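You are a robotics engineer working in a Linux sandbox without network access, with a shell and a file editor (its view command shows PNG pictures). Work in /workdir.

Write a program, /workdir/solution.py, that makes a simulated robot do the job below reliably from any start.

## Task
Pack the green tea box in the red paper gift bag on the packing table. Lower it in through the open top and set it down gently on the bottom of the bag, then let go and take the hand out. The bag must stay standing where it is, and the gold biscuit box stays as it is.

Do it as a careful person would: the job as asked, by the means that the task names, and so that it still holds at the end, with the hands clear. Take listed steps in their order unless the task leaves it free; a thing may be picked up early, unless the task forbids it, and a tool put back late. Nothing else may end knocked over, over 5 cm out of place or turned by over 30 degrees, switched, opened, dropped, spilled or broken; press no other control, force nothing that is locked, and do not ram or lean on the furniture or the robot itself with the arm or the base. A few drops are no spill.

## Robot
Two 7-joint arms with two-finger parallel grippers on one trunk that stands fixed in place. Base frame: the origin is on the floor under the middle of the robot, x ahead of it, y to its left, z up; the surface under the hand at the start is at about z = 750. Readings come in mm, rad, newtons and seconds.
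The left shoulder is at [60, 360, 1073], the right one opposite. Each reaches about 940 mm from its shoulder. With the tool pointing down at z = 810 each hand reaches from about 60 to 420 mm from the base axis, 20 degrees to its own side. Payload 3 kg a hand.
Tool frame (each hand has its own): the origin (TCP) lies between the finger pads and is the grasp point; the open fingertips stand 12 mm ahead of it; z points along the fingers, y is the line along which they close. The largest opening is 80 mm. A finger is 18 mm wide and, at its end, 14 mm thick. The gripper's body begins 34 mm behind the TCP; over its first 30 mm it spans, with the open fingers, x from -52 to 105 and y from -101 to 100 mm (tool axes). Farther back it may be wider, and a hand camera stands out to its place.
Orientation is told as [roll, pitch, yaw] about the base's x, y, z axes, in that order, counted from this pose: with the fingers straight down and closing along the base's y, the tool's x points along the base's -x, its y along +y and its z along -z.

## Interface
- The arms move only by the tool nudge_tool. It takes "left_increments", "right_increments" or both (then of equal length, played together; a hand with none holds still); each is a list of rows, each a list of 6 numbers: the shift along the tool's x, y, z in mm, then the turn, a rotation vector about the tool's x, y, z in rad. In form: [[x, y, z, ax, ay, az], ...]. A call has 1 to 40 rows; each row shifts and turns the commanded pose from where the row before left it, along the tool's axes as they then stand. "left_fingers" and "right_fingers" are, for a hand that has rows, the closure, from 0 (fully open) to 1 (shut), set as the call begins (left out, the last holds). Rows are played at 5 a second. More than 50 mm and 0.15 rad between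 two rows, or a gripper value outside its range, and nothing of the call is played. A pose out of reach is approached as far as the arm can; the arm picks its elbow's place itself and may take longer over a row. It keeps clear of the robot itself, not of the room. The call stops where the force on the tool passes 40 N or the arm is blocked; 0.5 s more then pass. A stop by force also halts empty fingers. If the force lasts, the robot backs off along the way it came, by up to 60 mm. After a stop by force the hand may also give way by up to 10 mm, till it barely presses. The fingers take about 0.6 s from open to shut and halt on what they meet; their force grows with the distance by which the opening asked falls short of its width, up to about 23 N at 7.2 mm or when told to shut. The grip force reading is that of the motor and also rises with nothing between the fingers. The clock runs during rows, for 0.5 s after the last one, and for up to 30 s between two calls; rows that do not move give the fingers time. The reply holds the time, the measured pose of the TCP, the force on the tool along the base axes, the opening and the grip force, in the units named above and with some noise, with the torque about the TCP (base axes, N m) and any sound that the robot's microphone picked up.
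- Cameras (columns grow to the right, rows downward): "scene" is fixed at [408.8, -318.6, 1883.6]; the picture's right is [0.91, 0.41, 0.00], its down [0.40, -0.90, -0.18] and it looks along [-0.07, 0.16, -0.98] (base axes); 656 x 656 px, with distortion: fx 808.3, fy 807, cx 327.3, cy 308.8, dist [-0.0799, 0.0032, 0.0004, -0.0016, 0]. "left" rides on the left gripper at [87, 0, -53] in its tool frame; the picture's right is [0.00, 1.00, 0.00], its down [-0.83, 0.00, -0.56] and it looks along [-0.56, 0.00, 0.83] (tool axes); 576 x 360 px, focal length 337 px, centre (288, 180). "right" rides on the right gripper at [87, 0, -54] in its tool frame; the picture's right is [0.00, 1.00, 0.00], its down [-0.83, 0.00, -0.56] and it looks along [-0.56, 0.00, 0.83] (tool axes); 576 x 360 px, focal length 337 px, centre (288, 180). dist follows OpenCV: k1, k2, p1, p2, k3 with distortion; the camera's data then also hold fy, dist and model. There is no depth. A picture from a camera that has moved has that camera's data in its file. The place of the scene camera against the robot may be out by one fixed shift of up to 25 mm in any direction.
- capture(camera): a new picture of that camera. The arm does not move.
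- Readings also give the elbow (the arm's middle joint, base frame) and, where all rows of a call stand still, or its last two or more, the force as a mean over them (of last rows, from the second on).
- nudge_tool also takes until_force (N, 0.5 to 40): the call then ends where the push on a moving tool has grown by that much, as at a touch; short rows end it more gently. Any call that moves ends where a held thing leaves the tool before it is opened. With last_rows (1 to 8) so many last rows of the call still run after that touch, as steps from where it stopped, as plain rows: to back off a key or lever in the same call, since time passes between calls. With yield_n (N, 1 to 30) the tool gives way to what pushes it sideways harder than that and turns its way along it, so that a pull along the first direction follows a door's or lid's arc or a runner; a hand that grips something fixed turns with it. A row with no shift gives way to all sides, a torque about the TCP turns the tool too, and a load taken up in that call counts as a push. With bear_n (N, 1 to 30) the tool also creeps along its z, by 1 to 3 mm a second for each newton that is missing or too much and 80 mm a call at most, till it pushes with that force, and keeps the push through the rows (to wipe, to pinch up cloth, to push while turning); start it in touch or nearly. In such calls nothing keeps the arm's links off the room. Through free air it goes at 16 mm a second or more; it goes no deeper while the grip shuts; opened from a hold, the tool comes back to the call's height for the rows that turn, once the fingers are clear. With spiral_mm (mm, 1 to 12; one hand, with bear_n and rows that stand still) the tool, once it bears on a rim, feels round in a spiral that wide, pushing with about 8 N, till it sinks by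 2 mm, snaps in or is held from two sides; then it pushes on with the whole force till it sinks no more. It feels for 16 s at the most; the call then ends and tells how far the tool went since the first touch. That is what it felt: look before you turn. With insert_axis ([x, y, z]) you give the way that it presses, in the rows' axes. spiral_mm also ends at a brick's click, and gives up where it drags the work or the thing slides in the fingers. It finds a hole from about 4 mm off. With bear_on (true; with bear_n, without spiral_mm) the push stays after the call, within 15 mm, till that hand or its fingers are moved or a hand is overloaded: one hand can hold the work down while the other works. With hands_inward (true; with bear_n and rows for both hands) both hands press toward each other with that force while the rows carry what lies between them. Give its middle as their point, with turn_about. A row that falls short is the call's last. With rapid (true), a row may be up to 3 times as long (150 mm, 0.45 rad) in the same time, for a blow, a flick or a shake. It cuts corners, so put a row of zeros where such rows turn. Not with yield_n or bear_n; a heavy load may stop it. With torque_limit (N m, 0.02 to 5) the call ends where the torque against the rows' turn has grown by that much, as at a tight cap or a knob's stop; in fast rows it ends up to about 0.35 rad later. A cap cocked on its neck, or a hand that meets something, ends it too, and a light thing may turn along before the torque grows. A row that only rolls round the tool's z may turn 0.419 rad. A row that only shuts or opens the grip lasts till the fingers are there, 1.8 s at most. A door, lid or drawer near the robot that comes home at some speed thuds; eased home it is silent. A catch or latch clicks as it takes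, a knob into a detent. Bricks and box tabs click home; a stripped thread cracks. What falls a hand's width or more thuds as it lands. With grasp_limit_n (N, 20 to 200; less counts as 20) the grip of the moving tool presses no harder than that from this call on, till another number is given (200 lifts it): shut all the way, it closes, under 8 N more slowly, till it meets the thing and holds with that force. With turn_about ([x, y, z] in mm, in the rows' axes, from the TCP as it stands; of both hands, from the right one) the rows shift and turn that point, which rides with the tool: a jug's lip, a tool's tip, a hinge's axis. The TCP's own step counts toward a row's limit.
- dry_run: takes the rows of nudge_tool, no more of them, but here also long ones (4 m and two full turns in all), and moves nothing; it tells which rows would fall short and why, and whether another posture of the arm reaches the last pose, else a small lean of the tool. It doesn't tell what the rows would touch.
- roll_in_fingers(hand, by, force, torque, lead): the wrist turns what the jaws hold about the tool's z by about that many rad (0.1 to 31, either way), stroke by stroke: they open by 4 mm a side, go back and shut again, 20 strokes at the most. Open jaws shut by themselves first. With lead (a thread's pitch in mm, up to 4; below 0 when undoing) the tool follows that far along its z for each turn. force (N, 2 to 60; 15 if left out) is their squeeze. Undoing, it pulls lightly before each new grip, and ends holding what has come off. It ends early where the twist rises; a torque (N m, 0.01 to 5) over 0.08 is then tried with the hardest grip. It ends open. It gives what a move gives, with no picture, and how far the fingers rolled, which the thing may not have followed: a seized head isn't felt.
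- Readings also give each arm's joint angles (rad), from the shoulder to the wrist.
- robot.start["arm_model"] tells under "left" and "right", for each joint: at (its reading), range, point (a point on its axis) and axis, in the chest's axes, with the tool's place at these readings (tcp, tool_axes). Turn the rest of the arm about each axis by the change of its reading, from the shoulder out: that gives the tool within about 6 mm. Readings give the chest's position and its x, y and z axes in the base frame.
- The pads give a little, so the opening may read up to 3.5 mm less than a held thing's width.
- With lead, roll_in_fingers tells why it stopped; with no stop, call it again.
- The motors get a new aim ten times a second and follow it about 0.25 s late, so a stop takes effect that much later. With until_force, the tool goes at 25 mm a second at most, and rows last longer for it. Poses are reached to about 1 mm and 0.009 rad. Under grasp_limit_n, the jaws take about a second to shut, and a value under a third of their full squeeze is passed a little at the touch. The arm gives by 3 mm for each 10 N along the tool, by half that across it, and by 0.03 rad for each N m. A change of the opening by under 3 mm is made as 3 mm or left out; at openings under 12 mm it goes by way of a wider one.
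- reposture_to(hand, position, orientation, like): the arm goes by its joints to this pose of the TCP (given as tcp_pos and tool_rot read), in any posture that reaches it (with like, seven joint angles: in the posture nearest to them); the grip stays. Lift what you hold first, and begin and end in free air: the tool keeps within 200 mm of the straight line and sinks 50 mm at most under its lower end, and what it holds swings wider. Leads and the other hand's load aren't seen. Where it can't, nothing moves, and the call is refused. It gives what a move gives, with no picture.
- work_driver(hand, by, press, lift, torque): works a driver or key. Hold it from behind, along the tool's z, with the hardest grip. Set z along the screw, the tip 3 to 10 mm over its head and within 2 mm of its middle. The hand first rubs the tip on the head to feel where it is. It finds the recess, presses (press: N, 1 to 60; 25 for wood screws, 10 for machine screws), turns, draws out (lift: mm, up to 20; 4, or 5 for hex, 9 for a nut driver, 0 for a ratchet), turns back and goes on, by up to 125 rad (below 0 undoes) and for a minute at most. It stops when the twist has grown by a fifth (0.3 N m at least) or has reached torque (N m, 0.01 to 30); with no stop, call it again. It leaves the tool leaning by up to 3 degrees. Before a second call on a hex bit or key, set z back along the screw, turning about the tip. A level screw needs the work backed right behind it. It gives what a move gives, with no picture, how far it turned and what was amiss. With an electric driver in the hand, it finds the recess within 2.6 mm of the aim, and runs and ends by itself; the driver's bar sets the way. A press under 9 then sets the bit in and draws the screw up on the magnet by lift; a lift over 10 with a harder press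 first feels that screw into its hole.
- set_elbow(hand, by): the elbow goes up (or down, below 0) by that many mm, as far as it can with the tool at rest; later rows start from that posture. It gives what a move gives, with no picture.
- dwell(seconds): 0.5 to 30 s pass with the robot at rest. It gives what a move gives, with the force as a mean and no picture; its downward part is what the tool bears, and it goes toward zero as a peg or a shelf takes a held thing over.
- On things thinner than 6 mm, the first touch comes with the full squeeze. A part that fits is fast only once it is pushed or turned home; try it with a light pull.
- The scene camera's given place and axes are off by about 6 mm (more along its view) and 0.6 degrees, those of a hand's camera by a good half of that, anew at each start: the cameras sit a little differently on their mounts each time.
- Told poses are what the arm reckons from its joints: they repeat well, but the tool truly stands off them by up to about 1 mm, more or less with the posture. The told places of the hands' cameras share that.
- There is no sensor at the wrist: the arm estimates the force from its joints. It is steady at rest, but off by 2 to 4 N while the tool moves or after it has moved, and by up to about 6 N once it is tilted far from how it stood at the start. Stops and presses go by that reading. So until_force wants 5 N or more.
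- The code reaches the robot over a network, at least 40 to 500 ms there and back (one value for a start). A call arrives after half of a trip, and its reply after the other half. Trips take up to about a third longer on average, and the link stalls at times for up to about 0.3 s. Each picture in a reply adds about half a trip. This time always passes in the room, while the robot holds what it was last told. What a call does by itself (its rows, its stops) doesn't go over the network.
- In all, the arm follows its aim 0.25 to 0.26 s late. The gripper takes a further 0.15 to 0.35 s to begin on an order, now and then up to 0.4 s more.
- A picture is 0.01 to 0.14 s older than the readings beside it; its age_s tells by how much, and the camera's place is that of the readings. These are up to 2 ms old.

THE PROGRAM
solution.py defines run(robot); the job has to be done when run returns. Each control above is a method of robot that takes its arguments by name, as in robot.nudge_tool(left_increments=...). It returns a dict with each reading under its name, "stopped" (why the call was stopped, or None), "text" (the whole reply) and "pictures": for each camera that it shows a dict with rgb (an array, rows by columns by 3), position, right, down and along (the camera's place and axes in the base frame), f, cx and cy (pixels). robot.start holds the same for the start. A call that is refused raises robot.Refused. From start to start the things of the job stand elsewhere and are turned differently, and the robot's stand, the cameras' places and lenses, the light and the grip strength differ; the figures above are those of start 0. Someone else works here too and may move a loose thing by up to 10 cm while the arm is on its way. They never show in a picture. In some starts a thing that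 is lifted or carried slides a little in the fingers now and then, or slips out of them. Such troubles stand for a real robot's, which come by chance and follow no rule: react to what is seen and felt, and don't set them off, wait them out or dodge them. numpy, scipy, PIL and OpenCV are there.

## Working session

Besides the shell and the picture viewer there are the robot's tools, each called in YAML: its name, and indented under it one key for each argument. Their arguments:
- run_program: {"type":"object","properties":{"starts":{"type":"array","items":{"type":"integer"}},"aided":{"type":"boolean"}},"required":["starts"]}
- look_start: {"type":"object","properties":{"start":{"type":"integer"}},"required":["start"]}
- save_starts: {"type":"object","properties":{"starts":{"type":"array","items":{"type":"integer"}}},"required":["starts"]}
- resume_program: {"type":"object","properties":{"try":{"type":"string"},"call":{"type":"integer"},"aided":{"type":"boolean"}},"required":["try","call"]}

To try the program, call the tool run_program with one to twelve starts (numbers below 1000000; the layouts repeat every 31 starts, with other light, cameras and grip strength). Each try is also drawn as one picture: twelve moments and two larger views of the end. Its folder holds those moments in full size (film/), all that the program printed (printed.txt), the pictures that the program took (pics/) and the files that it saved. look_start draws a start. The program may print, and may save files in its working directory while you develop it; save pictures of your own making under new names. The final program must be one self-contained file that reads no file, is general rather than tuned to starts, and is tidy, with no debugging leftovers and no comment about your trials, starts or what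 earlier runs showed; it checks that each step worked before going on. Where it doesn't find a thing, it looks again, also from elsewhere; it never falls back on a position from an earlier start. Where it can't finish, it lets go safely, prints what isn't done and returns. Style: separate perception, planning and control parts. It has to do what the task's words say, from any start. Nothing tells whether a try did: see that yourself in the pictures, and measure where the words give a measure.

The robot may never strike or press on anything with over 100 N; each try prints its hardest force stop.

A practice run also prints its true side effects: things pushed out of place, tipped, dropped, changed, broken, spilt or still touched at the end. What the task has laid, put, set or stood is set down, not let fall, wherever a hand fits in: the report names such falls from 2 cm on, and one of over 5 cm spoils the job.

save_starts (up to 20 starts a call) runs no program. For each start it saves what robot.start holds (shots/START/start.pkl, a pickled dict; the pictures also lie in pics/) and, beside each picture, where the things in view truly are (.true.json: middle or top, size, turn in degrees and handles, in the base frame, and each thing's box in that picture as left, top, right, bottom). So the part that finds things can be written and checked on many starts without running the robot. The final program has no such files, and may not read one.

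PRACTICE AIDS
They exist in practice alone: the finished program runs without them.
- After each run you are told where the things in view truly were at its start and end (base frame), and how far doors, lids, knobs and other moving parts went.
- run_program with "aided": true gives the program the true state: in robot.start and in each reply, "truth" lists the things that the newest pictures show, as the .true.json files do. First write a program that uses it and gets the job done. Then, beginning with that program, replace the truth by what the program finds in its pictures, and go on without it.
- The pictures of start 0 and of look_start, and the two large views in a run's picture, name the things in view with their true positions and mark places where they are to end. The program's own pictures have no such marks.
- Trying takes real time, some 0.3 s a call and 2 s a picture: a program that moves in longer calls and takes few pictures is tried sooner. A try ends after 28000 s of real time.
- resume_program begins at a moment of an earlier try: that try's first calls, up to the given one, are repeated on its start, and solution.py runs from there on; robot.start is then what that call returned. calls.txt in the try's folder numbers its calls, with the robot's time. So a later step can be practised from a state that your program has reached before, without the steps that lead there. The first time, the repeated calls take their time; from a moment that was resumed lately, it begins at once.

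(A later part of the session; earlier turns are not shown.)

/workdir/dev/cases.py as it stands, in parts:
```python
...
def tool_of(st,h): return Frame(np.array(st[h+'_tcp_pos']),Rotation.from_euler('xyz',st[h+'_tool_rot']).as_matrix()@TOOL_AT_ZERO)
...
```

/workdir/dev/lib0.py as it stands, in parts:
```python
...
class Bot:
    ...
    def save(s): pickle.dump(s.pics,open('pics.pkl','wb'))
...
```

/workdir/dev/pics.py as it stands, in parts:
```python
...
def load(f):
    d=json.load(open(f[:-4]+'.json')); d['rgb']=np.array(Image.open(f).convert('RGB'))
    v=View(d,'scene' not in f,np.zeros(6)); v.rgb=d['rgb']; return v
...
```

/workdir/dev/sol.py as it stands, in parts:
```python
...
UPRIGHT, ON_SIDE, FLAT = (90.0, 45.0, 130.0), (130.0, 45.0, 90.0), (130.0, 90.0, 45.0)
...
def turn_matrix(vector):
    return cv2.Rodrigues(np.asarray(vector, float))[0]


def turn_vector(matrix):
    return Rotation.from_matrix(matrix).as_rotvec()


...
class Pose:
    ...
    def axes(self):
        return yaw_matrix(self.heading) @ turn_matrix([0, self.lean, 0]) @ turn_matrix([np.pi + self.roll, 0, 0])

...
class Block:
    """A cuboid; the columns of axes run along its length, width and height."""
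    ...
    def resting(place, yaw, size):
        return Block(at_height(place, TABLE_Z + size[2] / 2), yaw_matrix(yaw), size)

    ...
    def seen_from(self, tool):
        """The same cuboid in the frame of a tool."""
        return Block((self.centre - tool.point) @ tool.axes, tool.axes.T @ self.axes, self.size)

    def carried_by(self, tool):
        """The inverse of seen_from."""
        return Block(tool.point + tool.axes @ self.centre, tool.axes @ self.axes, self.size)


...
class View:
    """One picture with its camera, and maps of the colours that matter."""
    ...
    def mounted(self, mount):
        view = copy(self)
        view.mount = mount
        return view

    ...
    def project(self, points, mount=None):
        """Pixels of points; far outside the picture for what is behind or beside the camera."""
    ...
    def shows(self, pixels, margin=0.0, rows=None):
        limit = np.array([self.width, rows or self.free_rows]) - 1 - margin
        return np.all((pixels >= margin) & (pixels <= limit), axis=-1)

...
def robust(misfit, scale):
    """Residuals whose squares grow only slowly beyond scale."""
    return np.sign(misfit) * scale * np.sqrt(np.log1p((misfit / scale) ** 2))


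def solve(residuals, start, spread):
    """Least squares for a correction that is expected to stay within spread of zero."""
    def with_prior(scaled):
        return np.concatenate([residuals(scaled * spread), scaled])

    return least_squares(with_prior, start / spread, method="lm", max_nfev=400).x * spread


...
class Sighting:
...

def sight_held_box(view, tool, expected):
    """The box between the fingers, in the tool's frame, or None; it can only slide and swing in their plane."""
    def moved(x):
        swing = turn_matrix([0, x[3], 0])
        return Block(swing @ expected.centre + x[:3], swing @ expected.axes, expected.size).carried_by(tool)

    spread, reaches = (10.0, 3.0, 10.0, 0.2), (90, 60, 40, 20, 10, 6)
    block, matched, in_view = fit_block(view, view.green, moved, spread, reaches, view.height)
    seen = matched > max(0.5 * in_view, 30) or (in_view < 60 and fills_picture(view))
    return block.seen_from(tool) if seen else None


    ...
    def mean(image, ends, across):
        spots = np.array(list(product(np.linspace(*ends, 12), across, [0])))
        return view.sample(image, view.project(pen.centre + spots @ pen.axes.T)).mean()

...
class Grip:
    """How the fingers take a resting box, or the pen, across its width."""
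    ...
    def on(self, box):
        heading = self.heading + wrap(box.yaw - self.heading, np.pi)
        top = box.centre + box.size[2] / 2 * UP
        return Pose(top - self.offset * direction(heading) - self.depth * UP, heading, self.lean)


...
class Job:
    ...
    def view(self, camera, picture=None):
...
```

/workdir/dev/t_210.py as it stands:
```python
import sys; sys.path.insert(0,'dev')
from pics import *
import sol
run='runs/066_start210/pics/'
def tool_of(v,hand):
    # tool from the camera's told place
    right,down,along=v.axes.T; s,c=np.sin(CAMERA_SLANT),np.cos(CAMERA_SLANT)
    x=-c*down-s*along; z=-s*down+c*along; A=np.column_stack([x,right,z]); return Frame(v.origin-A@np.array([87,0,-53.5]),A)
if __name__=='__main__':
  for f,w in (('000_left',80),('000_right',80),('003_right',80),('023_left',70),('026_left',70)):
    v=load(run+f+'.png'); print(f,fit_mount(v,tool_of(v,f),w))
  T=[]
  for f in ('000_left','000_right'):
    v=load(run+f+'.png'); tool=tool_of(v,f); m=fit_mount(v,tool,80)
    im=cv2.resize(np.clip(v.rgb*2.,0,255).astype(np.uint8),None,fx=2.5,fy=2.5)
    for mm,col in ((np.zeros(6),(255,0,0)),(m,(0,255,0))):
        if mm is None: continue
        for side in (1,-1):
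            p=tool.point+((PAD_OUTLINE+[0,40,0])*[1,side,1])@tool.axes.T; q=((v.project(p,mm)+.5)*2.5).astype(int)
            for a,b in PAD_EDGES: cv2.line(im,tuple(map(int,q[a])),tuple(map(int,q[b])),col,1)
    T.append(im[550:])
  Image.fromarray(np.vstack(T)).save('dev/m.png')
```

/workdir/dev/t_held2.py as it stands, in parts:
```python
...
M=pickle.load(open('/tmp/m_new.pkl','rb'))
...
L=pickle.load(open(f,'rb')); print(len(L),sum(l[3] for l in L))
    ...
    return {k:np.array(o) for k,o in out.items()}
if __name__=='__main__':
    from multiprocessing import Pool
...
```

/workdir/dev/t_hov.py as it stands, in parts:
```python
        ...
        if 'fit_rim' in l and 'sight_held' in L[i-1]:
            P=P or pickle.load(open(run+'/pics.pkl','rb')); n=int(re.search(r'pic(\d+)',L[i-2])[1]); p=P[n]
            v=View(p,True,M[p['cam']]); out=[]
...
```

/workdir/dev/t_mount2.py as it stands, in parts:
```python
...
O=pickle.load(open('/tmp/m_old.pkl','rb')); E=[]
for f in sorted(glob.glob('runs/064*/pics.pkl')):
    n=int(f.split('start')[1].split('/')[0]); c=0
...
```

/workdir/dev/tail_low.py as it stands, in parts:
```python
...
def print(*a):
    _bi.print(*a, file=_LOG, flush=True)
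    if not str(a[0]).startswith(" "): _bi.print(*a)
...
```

View /workdir/dev/m.png

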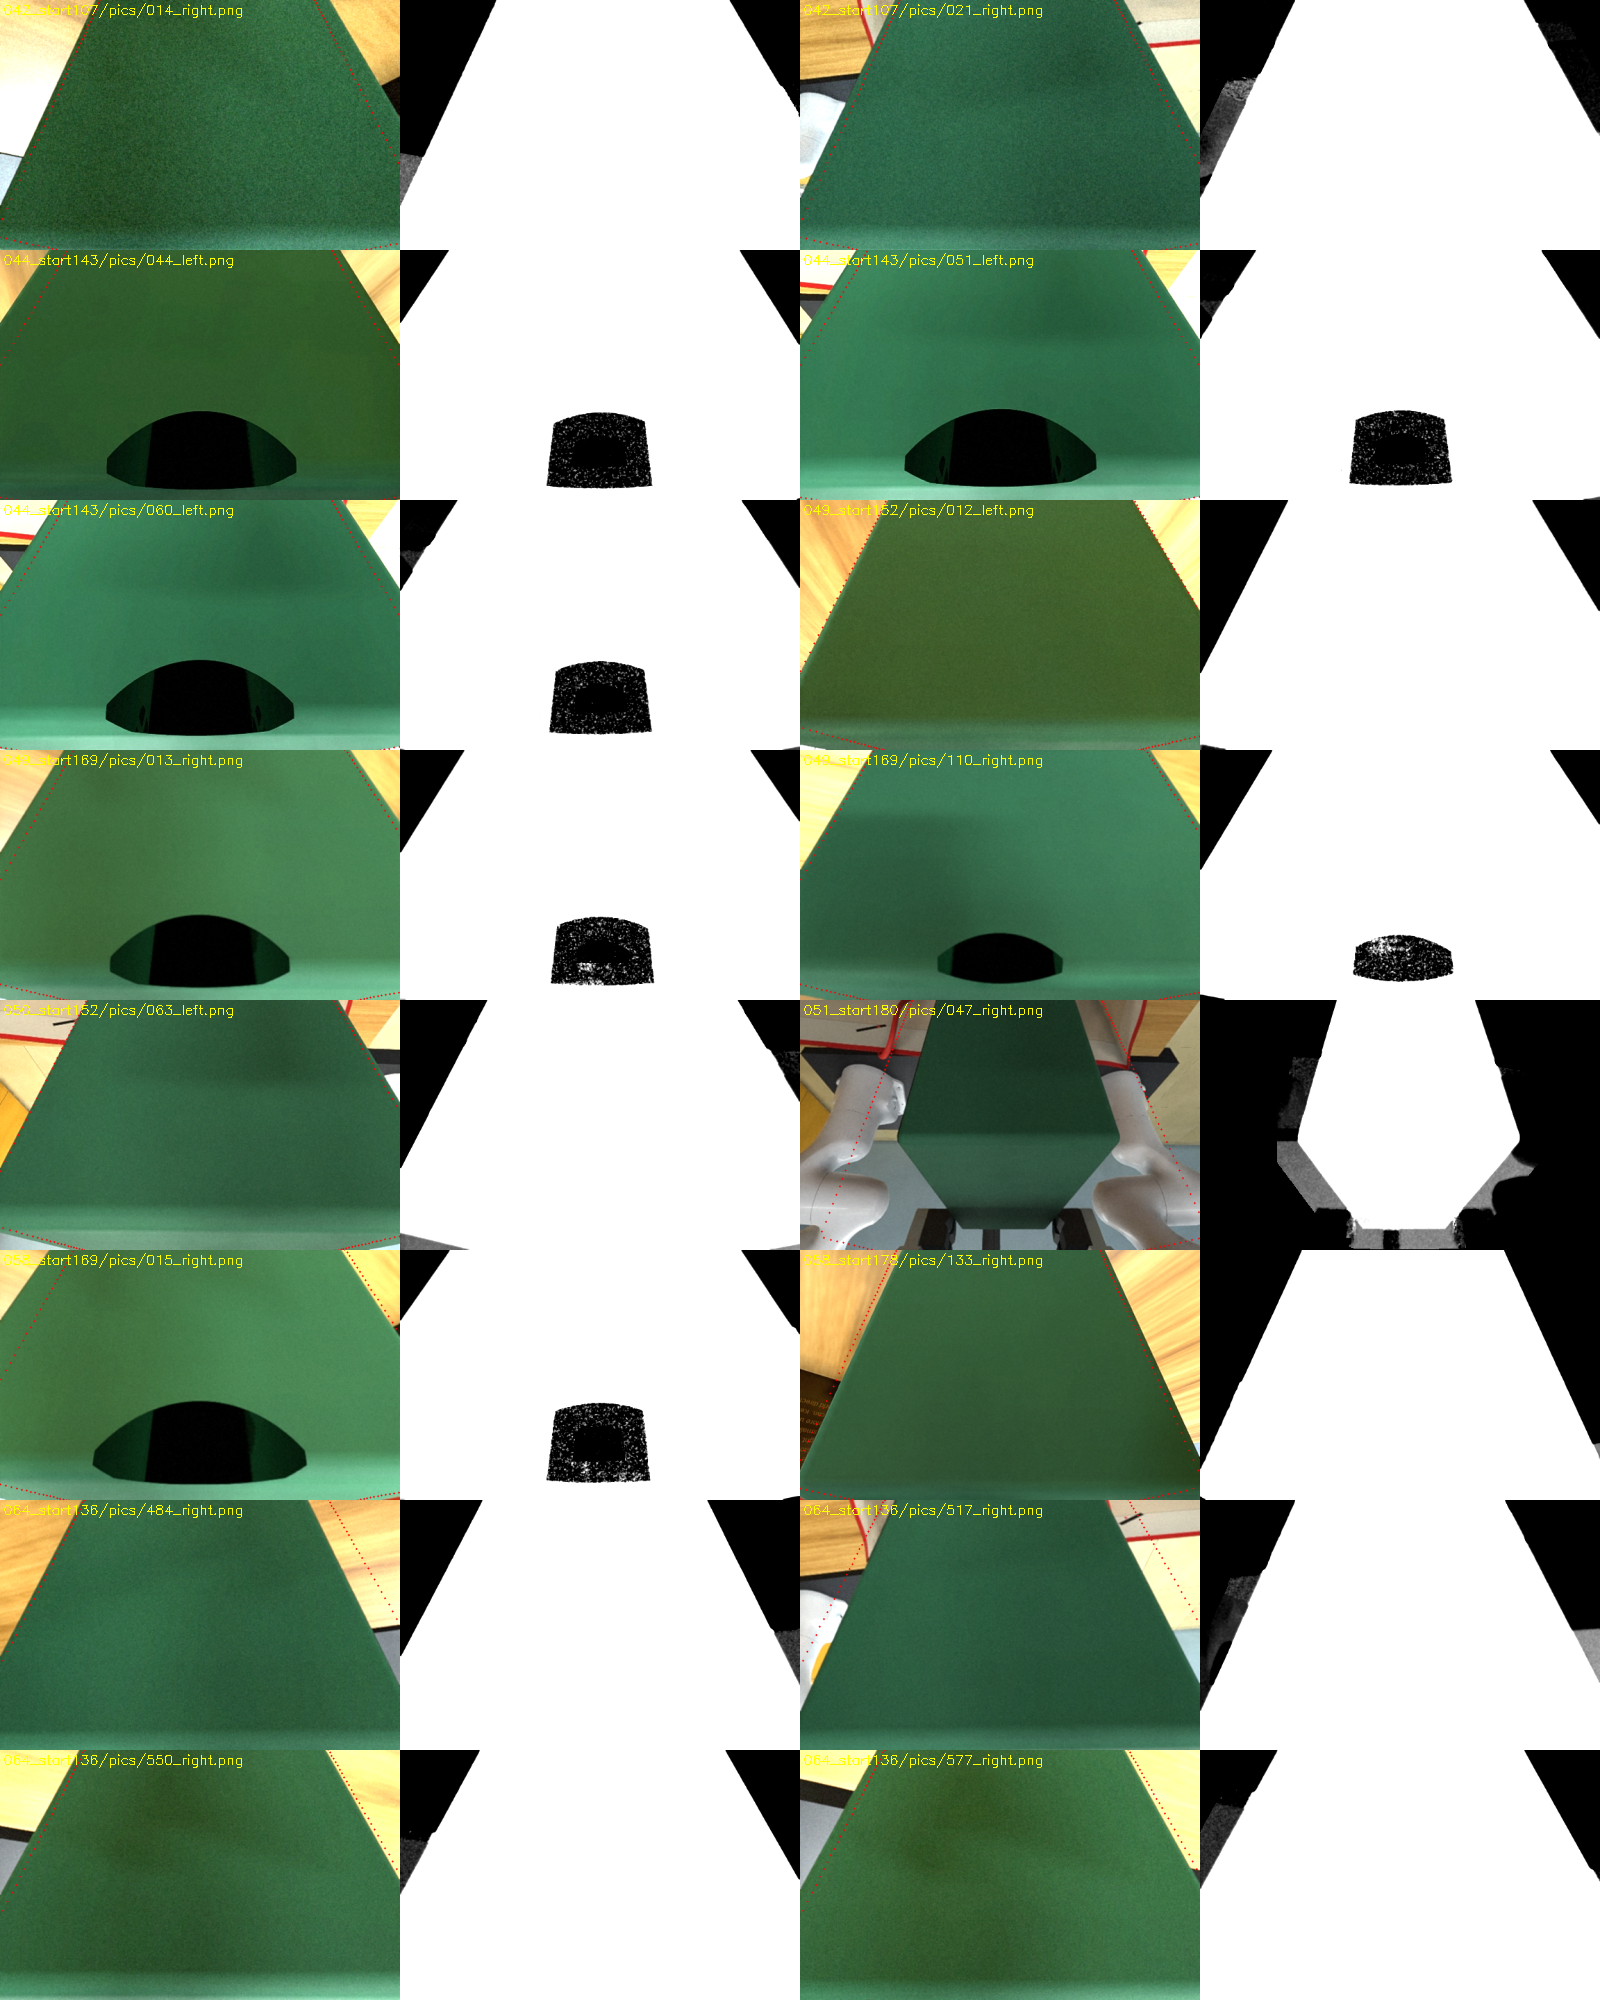

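```bash
cd /workdir && cat > dev/t_held4.py <<'E'
import sys,re; sys.path.insert(0,'dev')
from t_held2 import *
from scipy.spatial import ConvexHull
def new(view, tool, expected, info=None):
    def moved(x):
        swing = turn_matrix([0, x[3], 0])
        return Block(swing @ expected.centre + x[:3], swing @ expected.axes, expected.size)
    def misfit(x):
        sides = ConvexHull(view.project(moved(x).carried_by(tool).corners)).equations
        return np.max(border @ sides[:, :2].T + sides[:, 2], axis=1)
    vivid=np.clip(np.minimum(-view.magenta - 0.2, -view.redness + 0.05) / 0.4, 0, 1)
    mask = cv2.morphologyEx((cv2.GaussianBlur(vivid,(0,0),1.5) > 0.5).astype(np.uint8), cv2.MORPH_OPEN, np.ones((5, 5)))
    contours = cv2.findContours(mask, cv2.RETR_EXTERNAL, cv2.CHAIN_APPROX_NONE)[0]
    if not contours: return None
    border = max(contours, key=cv2.contourArea)[::4, 0].astype(float)
    border = border[view.shows(border, 3, view.height)]
    x = np.zeros(4)
    for scale in (30.0, 8.0, 2.0):
        x = solve(lambda y: robust(misfit(y), scale), x, np.array([10.0, 3.0, 10.0, 0.2]))
    share=np.mean(np.abs(misfit(x)) < 4) if len(border) else 1
    if info is not None: info.update(border=border,block=moved(x))
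    return moved(x),share,len(border)
# other grips from the logs
f='/tmp/othergrips.pkl'
if not os.path.exists(f):
    G=[]
    for lg in sorted(glob.glob('runs/058*/log.txt')+glob.glob('runs/064*/log.txt')+glob.glob('runs/05[47]*/log.txt')):
        n=int(lg.split('start')[1].split('/')[0]); P=None; step=None
        for line in open(lg):
            m=re.match(r'(Move|Pack) h(\d+) (\w) ln(-?\d+) o(-?\d+) w(\d+)',line)
            if m: step=m.groups()
            m=re.match(r'  pic(\d+)',line)
            if m: k=int(m[1])
            if 'sight_held_box' in line and step and step[0]=='Move':
                P=P or pickle.load(open(lg[:-7]+'pics.pkl','rb')); p=P[k]
                b=Block.resting([0,0],0,UPRIGHT if step[1]=='130' else ON_SIDE); o=float(step[4]); dep=22 if abs(o)==45 else 14 if step[5]=='70' else 9
                e=b.seen_from(Grip(0,np.radians(float(step[3])),o,dep,70).on(b))
                G.append((f"{lg[5:-8]} {k}",{q:p[q] for q in p if q not in('state','truth')},M[n,p['cam']],e,line.strip()))
    pickle.dump(G,open(f,'wb'))
G=pickle.load(open(f,'rb'))
def case(i):
    if i<len(L): p,n,h,high=L[i]; return p[5:],load(p).mounted(M[n,h]),e0
    name,p,m,e,line=G[i-len(L)]; v=View(p,True,m); v.rgb=p['rgb']; return name+' '+line[15:],v,e
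def work(i):
    name,v,e=case(i); t=tool_of(v,0); rng=np.random.default_rng(0); out=[]
    for k in range(3):
        sw=turn_matrix([0,rng.normal(0,.01),0]); ee=Block(sw@e.centre+rng.normal(0,1.2,3)*[1,0,1],sw@e.axes,e.size); r=new(v,t,ee)
        out.append([np.nan]*6 if not r else [*(r[0].centre-e.centre),np.degrees(turn_vector(r[0].axes @ e.axes.T)[1]),r[1],r[2]])
    return np.array(out)
if __name__=='__main__':
    from multiprocessing import Pool
    R=np.array(Pool(2).map(work,range(len(L)+len(G)))); pickle.dump(R,open('/tmp/held4.pkl','wb')); print(len(G))
    for name,A in (('pack',R[:len(L)]),('other',R[len(L):])):
        print(name,'share',np.nanpercentile(A[...,4],[0,1,5,50]),'n',np.nanpercentile(A[...,5],[0,1,50]),'std',np.nanpercentile(np.abs(A[...,:4]),[50,90,99],axis=(0,1)))
    T=[]
    for i,A in enumerate(R):
        if (np.isnan(A[:,0])|(np.abs(A[:,3])>5)|(np.linalg.norm(A[:,:3],axis=-1)>6)|(A[:,4]<0.7)).any():
            name,v,e=case(i); print(len(T),name,A[0].round(1),A[:,4].round(2)); info={}; new(v,tool_of(v,0),e,info)
            im=v.rgb.astype(float); im=np.clip(im*min(90/im.mean(),3),0,255).astype(np.uint8)
            if info:
                for q in info['border']: cv2.circle(im,tuple(map(int,q)),2,(255,0,0),-1)
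                cv2.polylines(im,[cv2.convexHull(v.project(info['block'].carried_by(tool_of(v,0)).corners).astype(np.int32))],True,(255,255,0),1)
            im=cv2.resize(im,(320,200),interpolation=cv2.INTER_AREA); cv2.putText(im,str(len(T)),(3,14),0,.5,(0,255,255),1); T.append(im)
    T=T[:40]; T+=[T[0]*0]*(-len(T)%5)
    Image.fromarray(np.vstack([np.hstack(T[i:i+5]) for i in range(0,len(T),5)])).save('dev/m.png')
E
export OMP_NUM_THREADS=1 OPENBLAS_NUM_THREADS=1; time python3 dev/t_held4.py
```

```text
432 151
88
pack share [0.32 0.44 0.72 0.99] n [ 55.  60. 211.] std [[1.19 0.49 0.75 0.26]
 [3.09 1.64 1.75 0.66]
 [6.52 2.66 2.97 6.43]]
other share [0.36 0.6  0.88 1.  ] n [130. 130. 177.] std [[ 2.22  0.45  2.06  0.5 ]
 [ 9.6   1.1  21.12  1.78]
 [19.22  1.78 25.46  7.29]]
0 043_start127/pics/020_left.png [ -0.3   0.4   1.5   0.6   0.7 276. ] [0.67 0.67 0.67]
1 043_start128/pics/020_right.png [  1.7   0.3  -0.4   0.1   0.7 233. ] [0.66 0.66 0.66]
2 043_start128/pics/036_right.png [  1.8   0.2  -0.3  -0.    0.7 230. ] [0.68 0.68 0.68]
3 043_start128/pics/049_right.png [  1.7   0.1  -0.3  -0.1   0.7 229. ] [0.69 0.69 0.69]
4 044_start128/pics/020_right.png [  0.5   0.2  -0.7  -0.1   0.7 236. ] [0.68 0.68 0.68]
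5 044_start140/pics/014_left.png [  2.5   0.7   2.6   4.7   0.5 254. ] [0.53 0.53 0.53]
6 044_start143/pics/051_left.png [ 7.6 -0.2  1.1  6.4  0.6 89. ] [0.58 0.58 0.57]
7 044_start143/pics/060_left.png [ 7.6 -0.1  1.1  6.4  0.5 86. ] [0.53 0.53 0.53]
8 045_start147/pics/024_right.png [  6.5   0.1   0.2   6.6   0.3 228. ] [0.32 0.32 0.32]
9 045_start152/pics/239_left.png [  4.9  -0.1   1.7   5.9   0.5 201. ] [0.45 0.45 0.45]
10 047_start158/pics/166_left.png [ -1.5  -1.    1.    0.7   0.7 283. ] [0.69 0.69 0.69]
11 049_start152/pics/441_left.png [  6.4  -0.    0.9   6.4   0.5 164. ] [0.49 0.49 0.49]
12 050_start131/pics/399_right.png [ -5.7   0.6   3.6  -0.    1.  199. ] [0.99 0.99 0.99]
13 051_start174/pics/039_left.png [  2.6  -0.7   1.4   4.4   0.4 273. ] [0.44 0.44 0.44]
14 051_start178/pics/143_right.png [  7.3   0.2   1.7   6.7   0.4 204. ] [0.42 0.42 0.42]
15 051_start180/pics/047_right.png [ -3.1   0.   22.4  -0.    0.9 204. ] [0.89 0.89 0.89]
16 058_start152/pics/093_left.png [  6.6  -0.    1.    6.5   0.3 191. ] [0.32 0.32 0.32]
17 058_start170/pics/031_right.png [  5.6   0.6   2.3   7.9   0.4 268. ] [0.43 0.43 0.43]
18 066_start207/pics/015_left.png [  2.4  -0.9   1.2   4.    0.5 243. ] [0.52 0.52 0.52]
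19 058_start115 12  d[-1.3  1.5  1.8] swing0.8 [ 14.1   0.6  17.7   0.8   1.  218. ] [1. 1. 1.]
20 058_start115 13  d[-7.6 -0.7  0.7] swing-10.1 [-10.6   0.4   3.7  -9.3   0.8 197. ] [0.75 0.75 0.75]
21 058_start148 4  d[ 5.5  1.  20.9] swing-0.4 [  4.1   0.4  20.8  -1.3   1.  189. ] [1. 1. 1.]
22 058_start167 8  d[ 1.8  1.9 23.3] swing-0.6 [  1.8   0.9  23.5  -0.8   1.  180. ] [0.99 0.99 0.99]
23 058_start178 25  d[11.3 -1.8 19.8] swing-0.8 [  9.9   0.   19.5  -1.6   1.  238. ] [1. 1. 1.]
24 058_start188 17  d[-14.7   0.8  19.6] swing0.2 [-16.1  -0.3  22.   -0.    1.  130. ] [1. 1. 1.]
25 058_start188 54  d[-18.6  -0.9  23.5] swing3.7 [-21.7  -0.2  21.2   3.7   1.  178. ] [1. 1. 1.]
26 064_start105 4  d[-2.9  1.1 21.7] swing0.5 [ -4.6   0.5  22.9   0.3   1.  174. ] [0.99 0.99 0.99]
27 064_start123 4  d[-12.9  -1.5  20.3] swing-1.7 [-15.2   0.2  21.6  -1.4   1.  130. ] [1. 1. 1.]
28 064_start126 16  d[-11.5   2.8  22.9] swing0.9 [-13.8   0.9  24.6   0.7   0.9 177. ] [0.92 0.92 0.92]
29 064_start135 5  d[-17.3  -1.4  18.4] swing0.1 [-19.2  -0.6  21.1   0.5   1.  146. ] [1. 1. 1.]
30 064_start135 49  d[-4.4 -0.2 24.8] swing-2.1 [ -5.5   0.5  25.9  -2.1   1.  169. ] [0.96 0.96 0.96]
31 064_start135 68  d[-1.9 -1.5  1.7] swing-0.2 [ -4.4  -0.4   4.   -0.5   1.  177. ] [1. 1. 1.]
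32 064_start136 11  d[-2.6  0.2  1.6] swing-0.4 [ -8.9   0.5  -0.1  -6.1   0.4 287. ] [0.36 0.36 0.36]
33 064_start136 75  d[-2.6 -0.2  2.9] swing-1.0 [ -3.9   0.3   5.2  -0.4   1.  177. ] [1. 1. 1.]
34 064_start136 106  d[-1.5  1.5  1.7] swing-0.5 [ -4.1   0.5   5.2  -0.6   1.  177. ] [1. 1. 1.]
35 064_start136 125  d[-1.4  1.8  1.4] swing0.2 [ -4.9   0.4   4.8  -0.1   1.  178. ] [1. 1. 1.]
36 064_start136 146  d[-12.    1.9  16.6] swing-0.6 [-14.7   0.1  20.8  -0.    1.  177. ] [1. 1. 1.]
37 064_start180 20  d[-3.3 -0.5 24. ] swing0.4 [ -2.7  -0.5  25.2   0.8   1.  193. ] [0.99 0.99 0.99]
real	0m29.348s
user	0m49.526s
sys	0m1.160s
```

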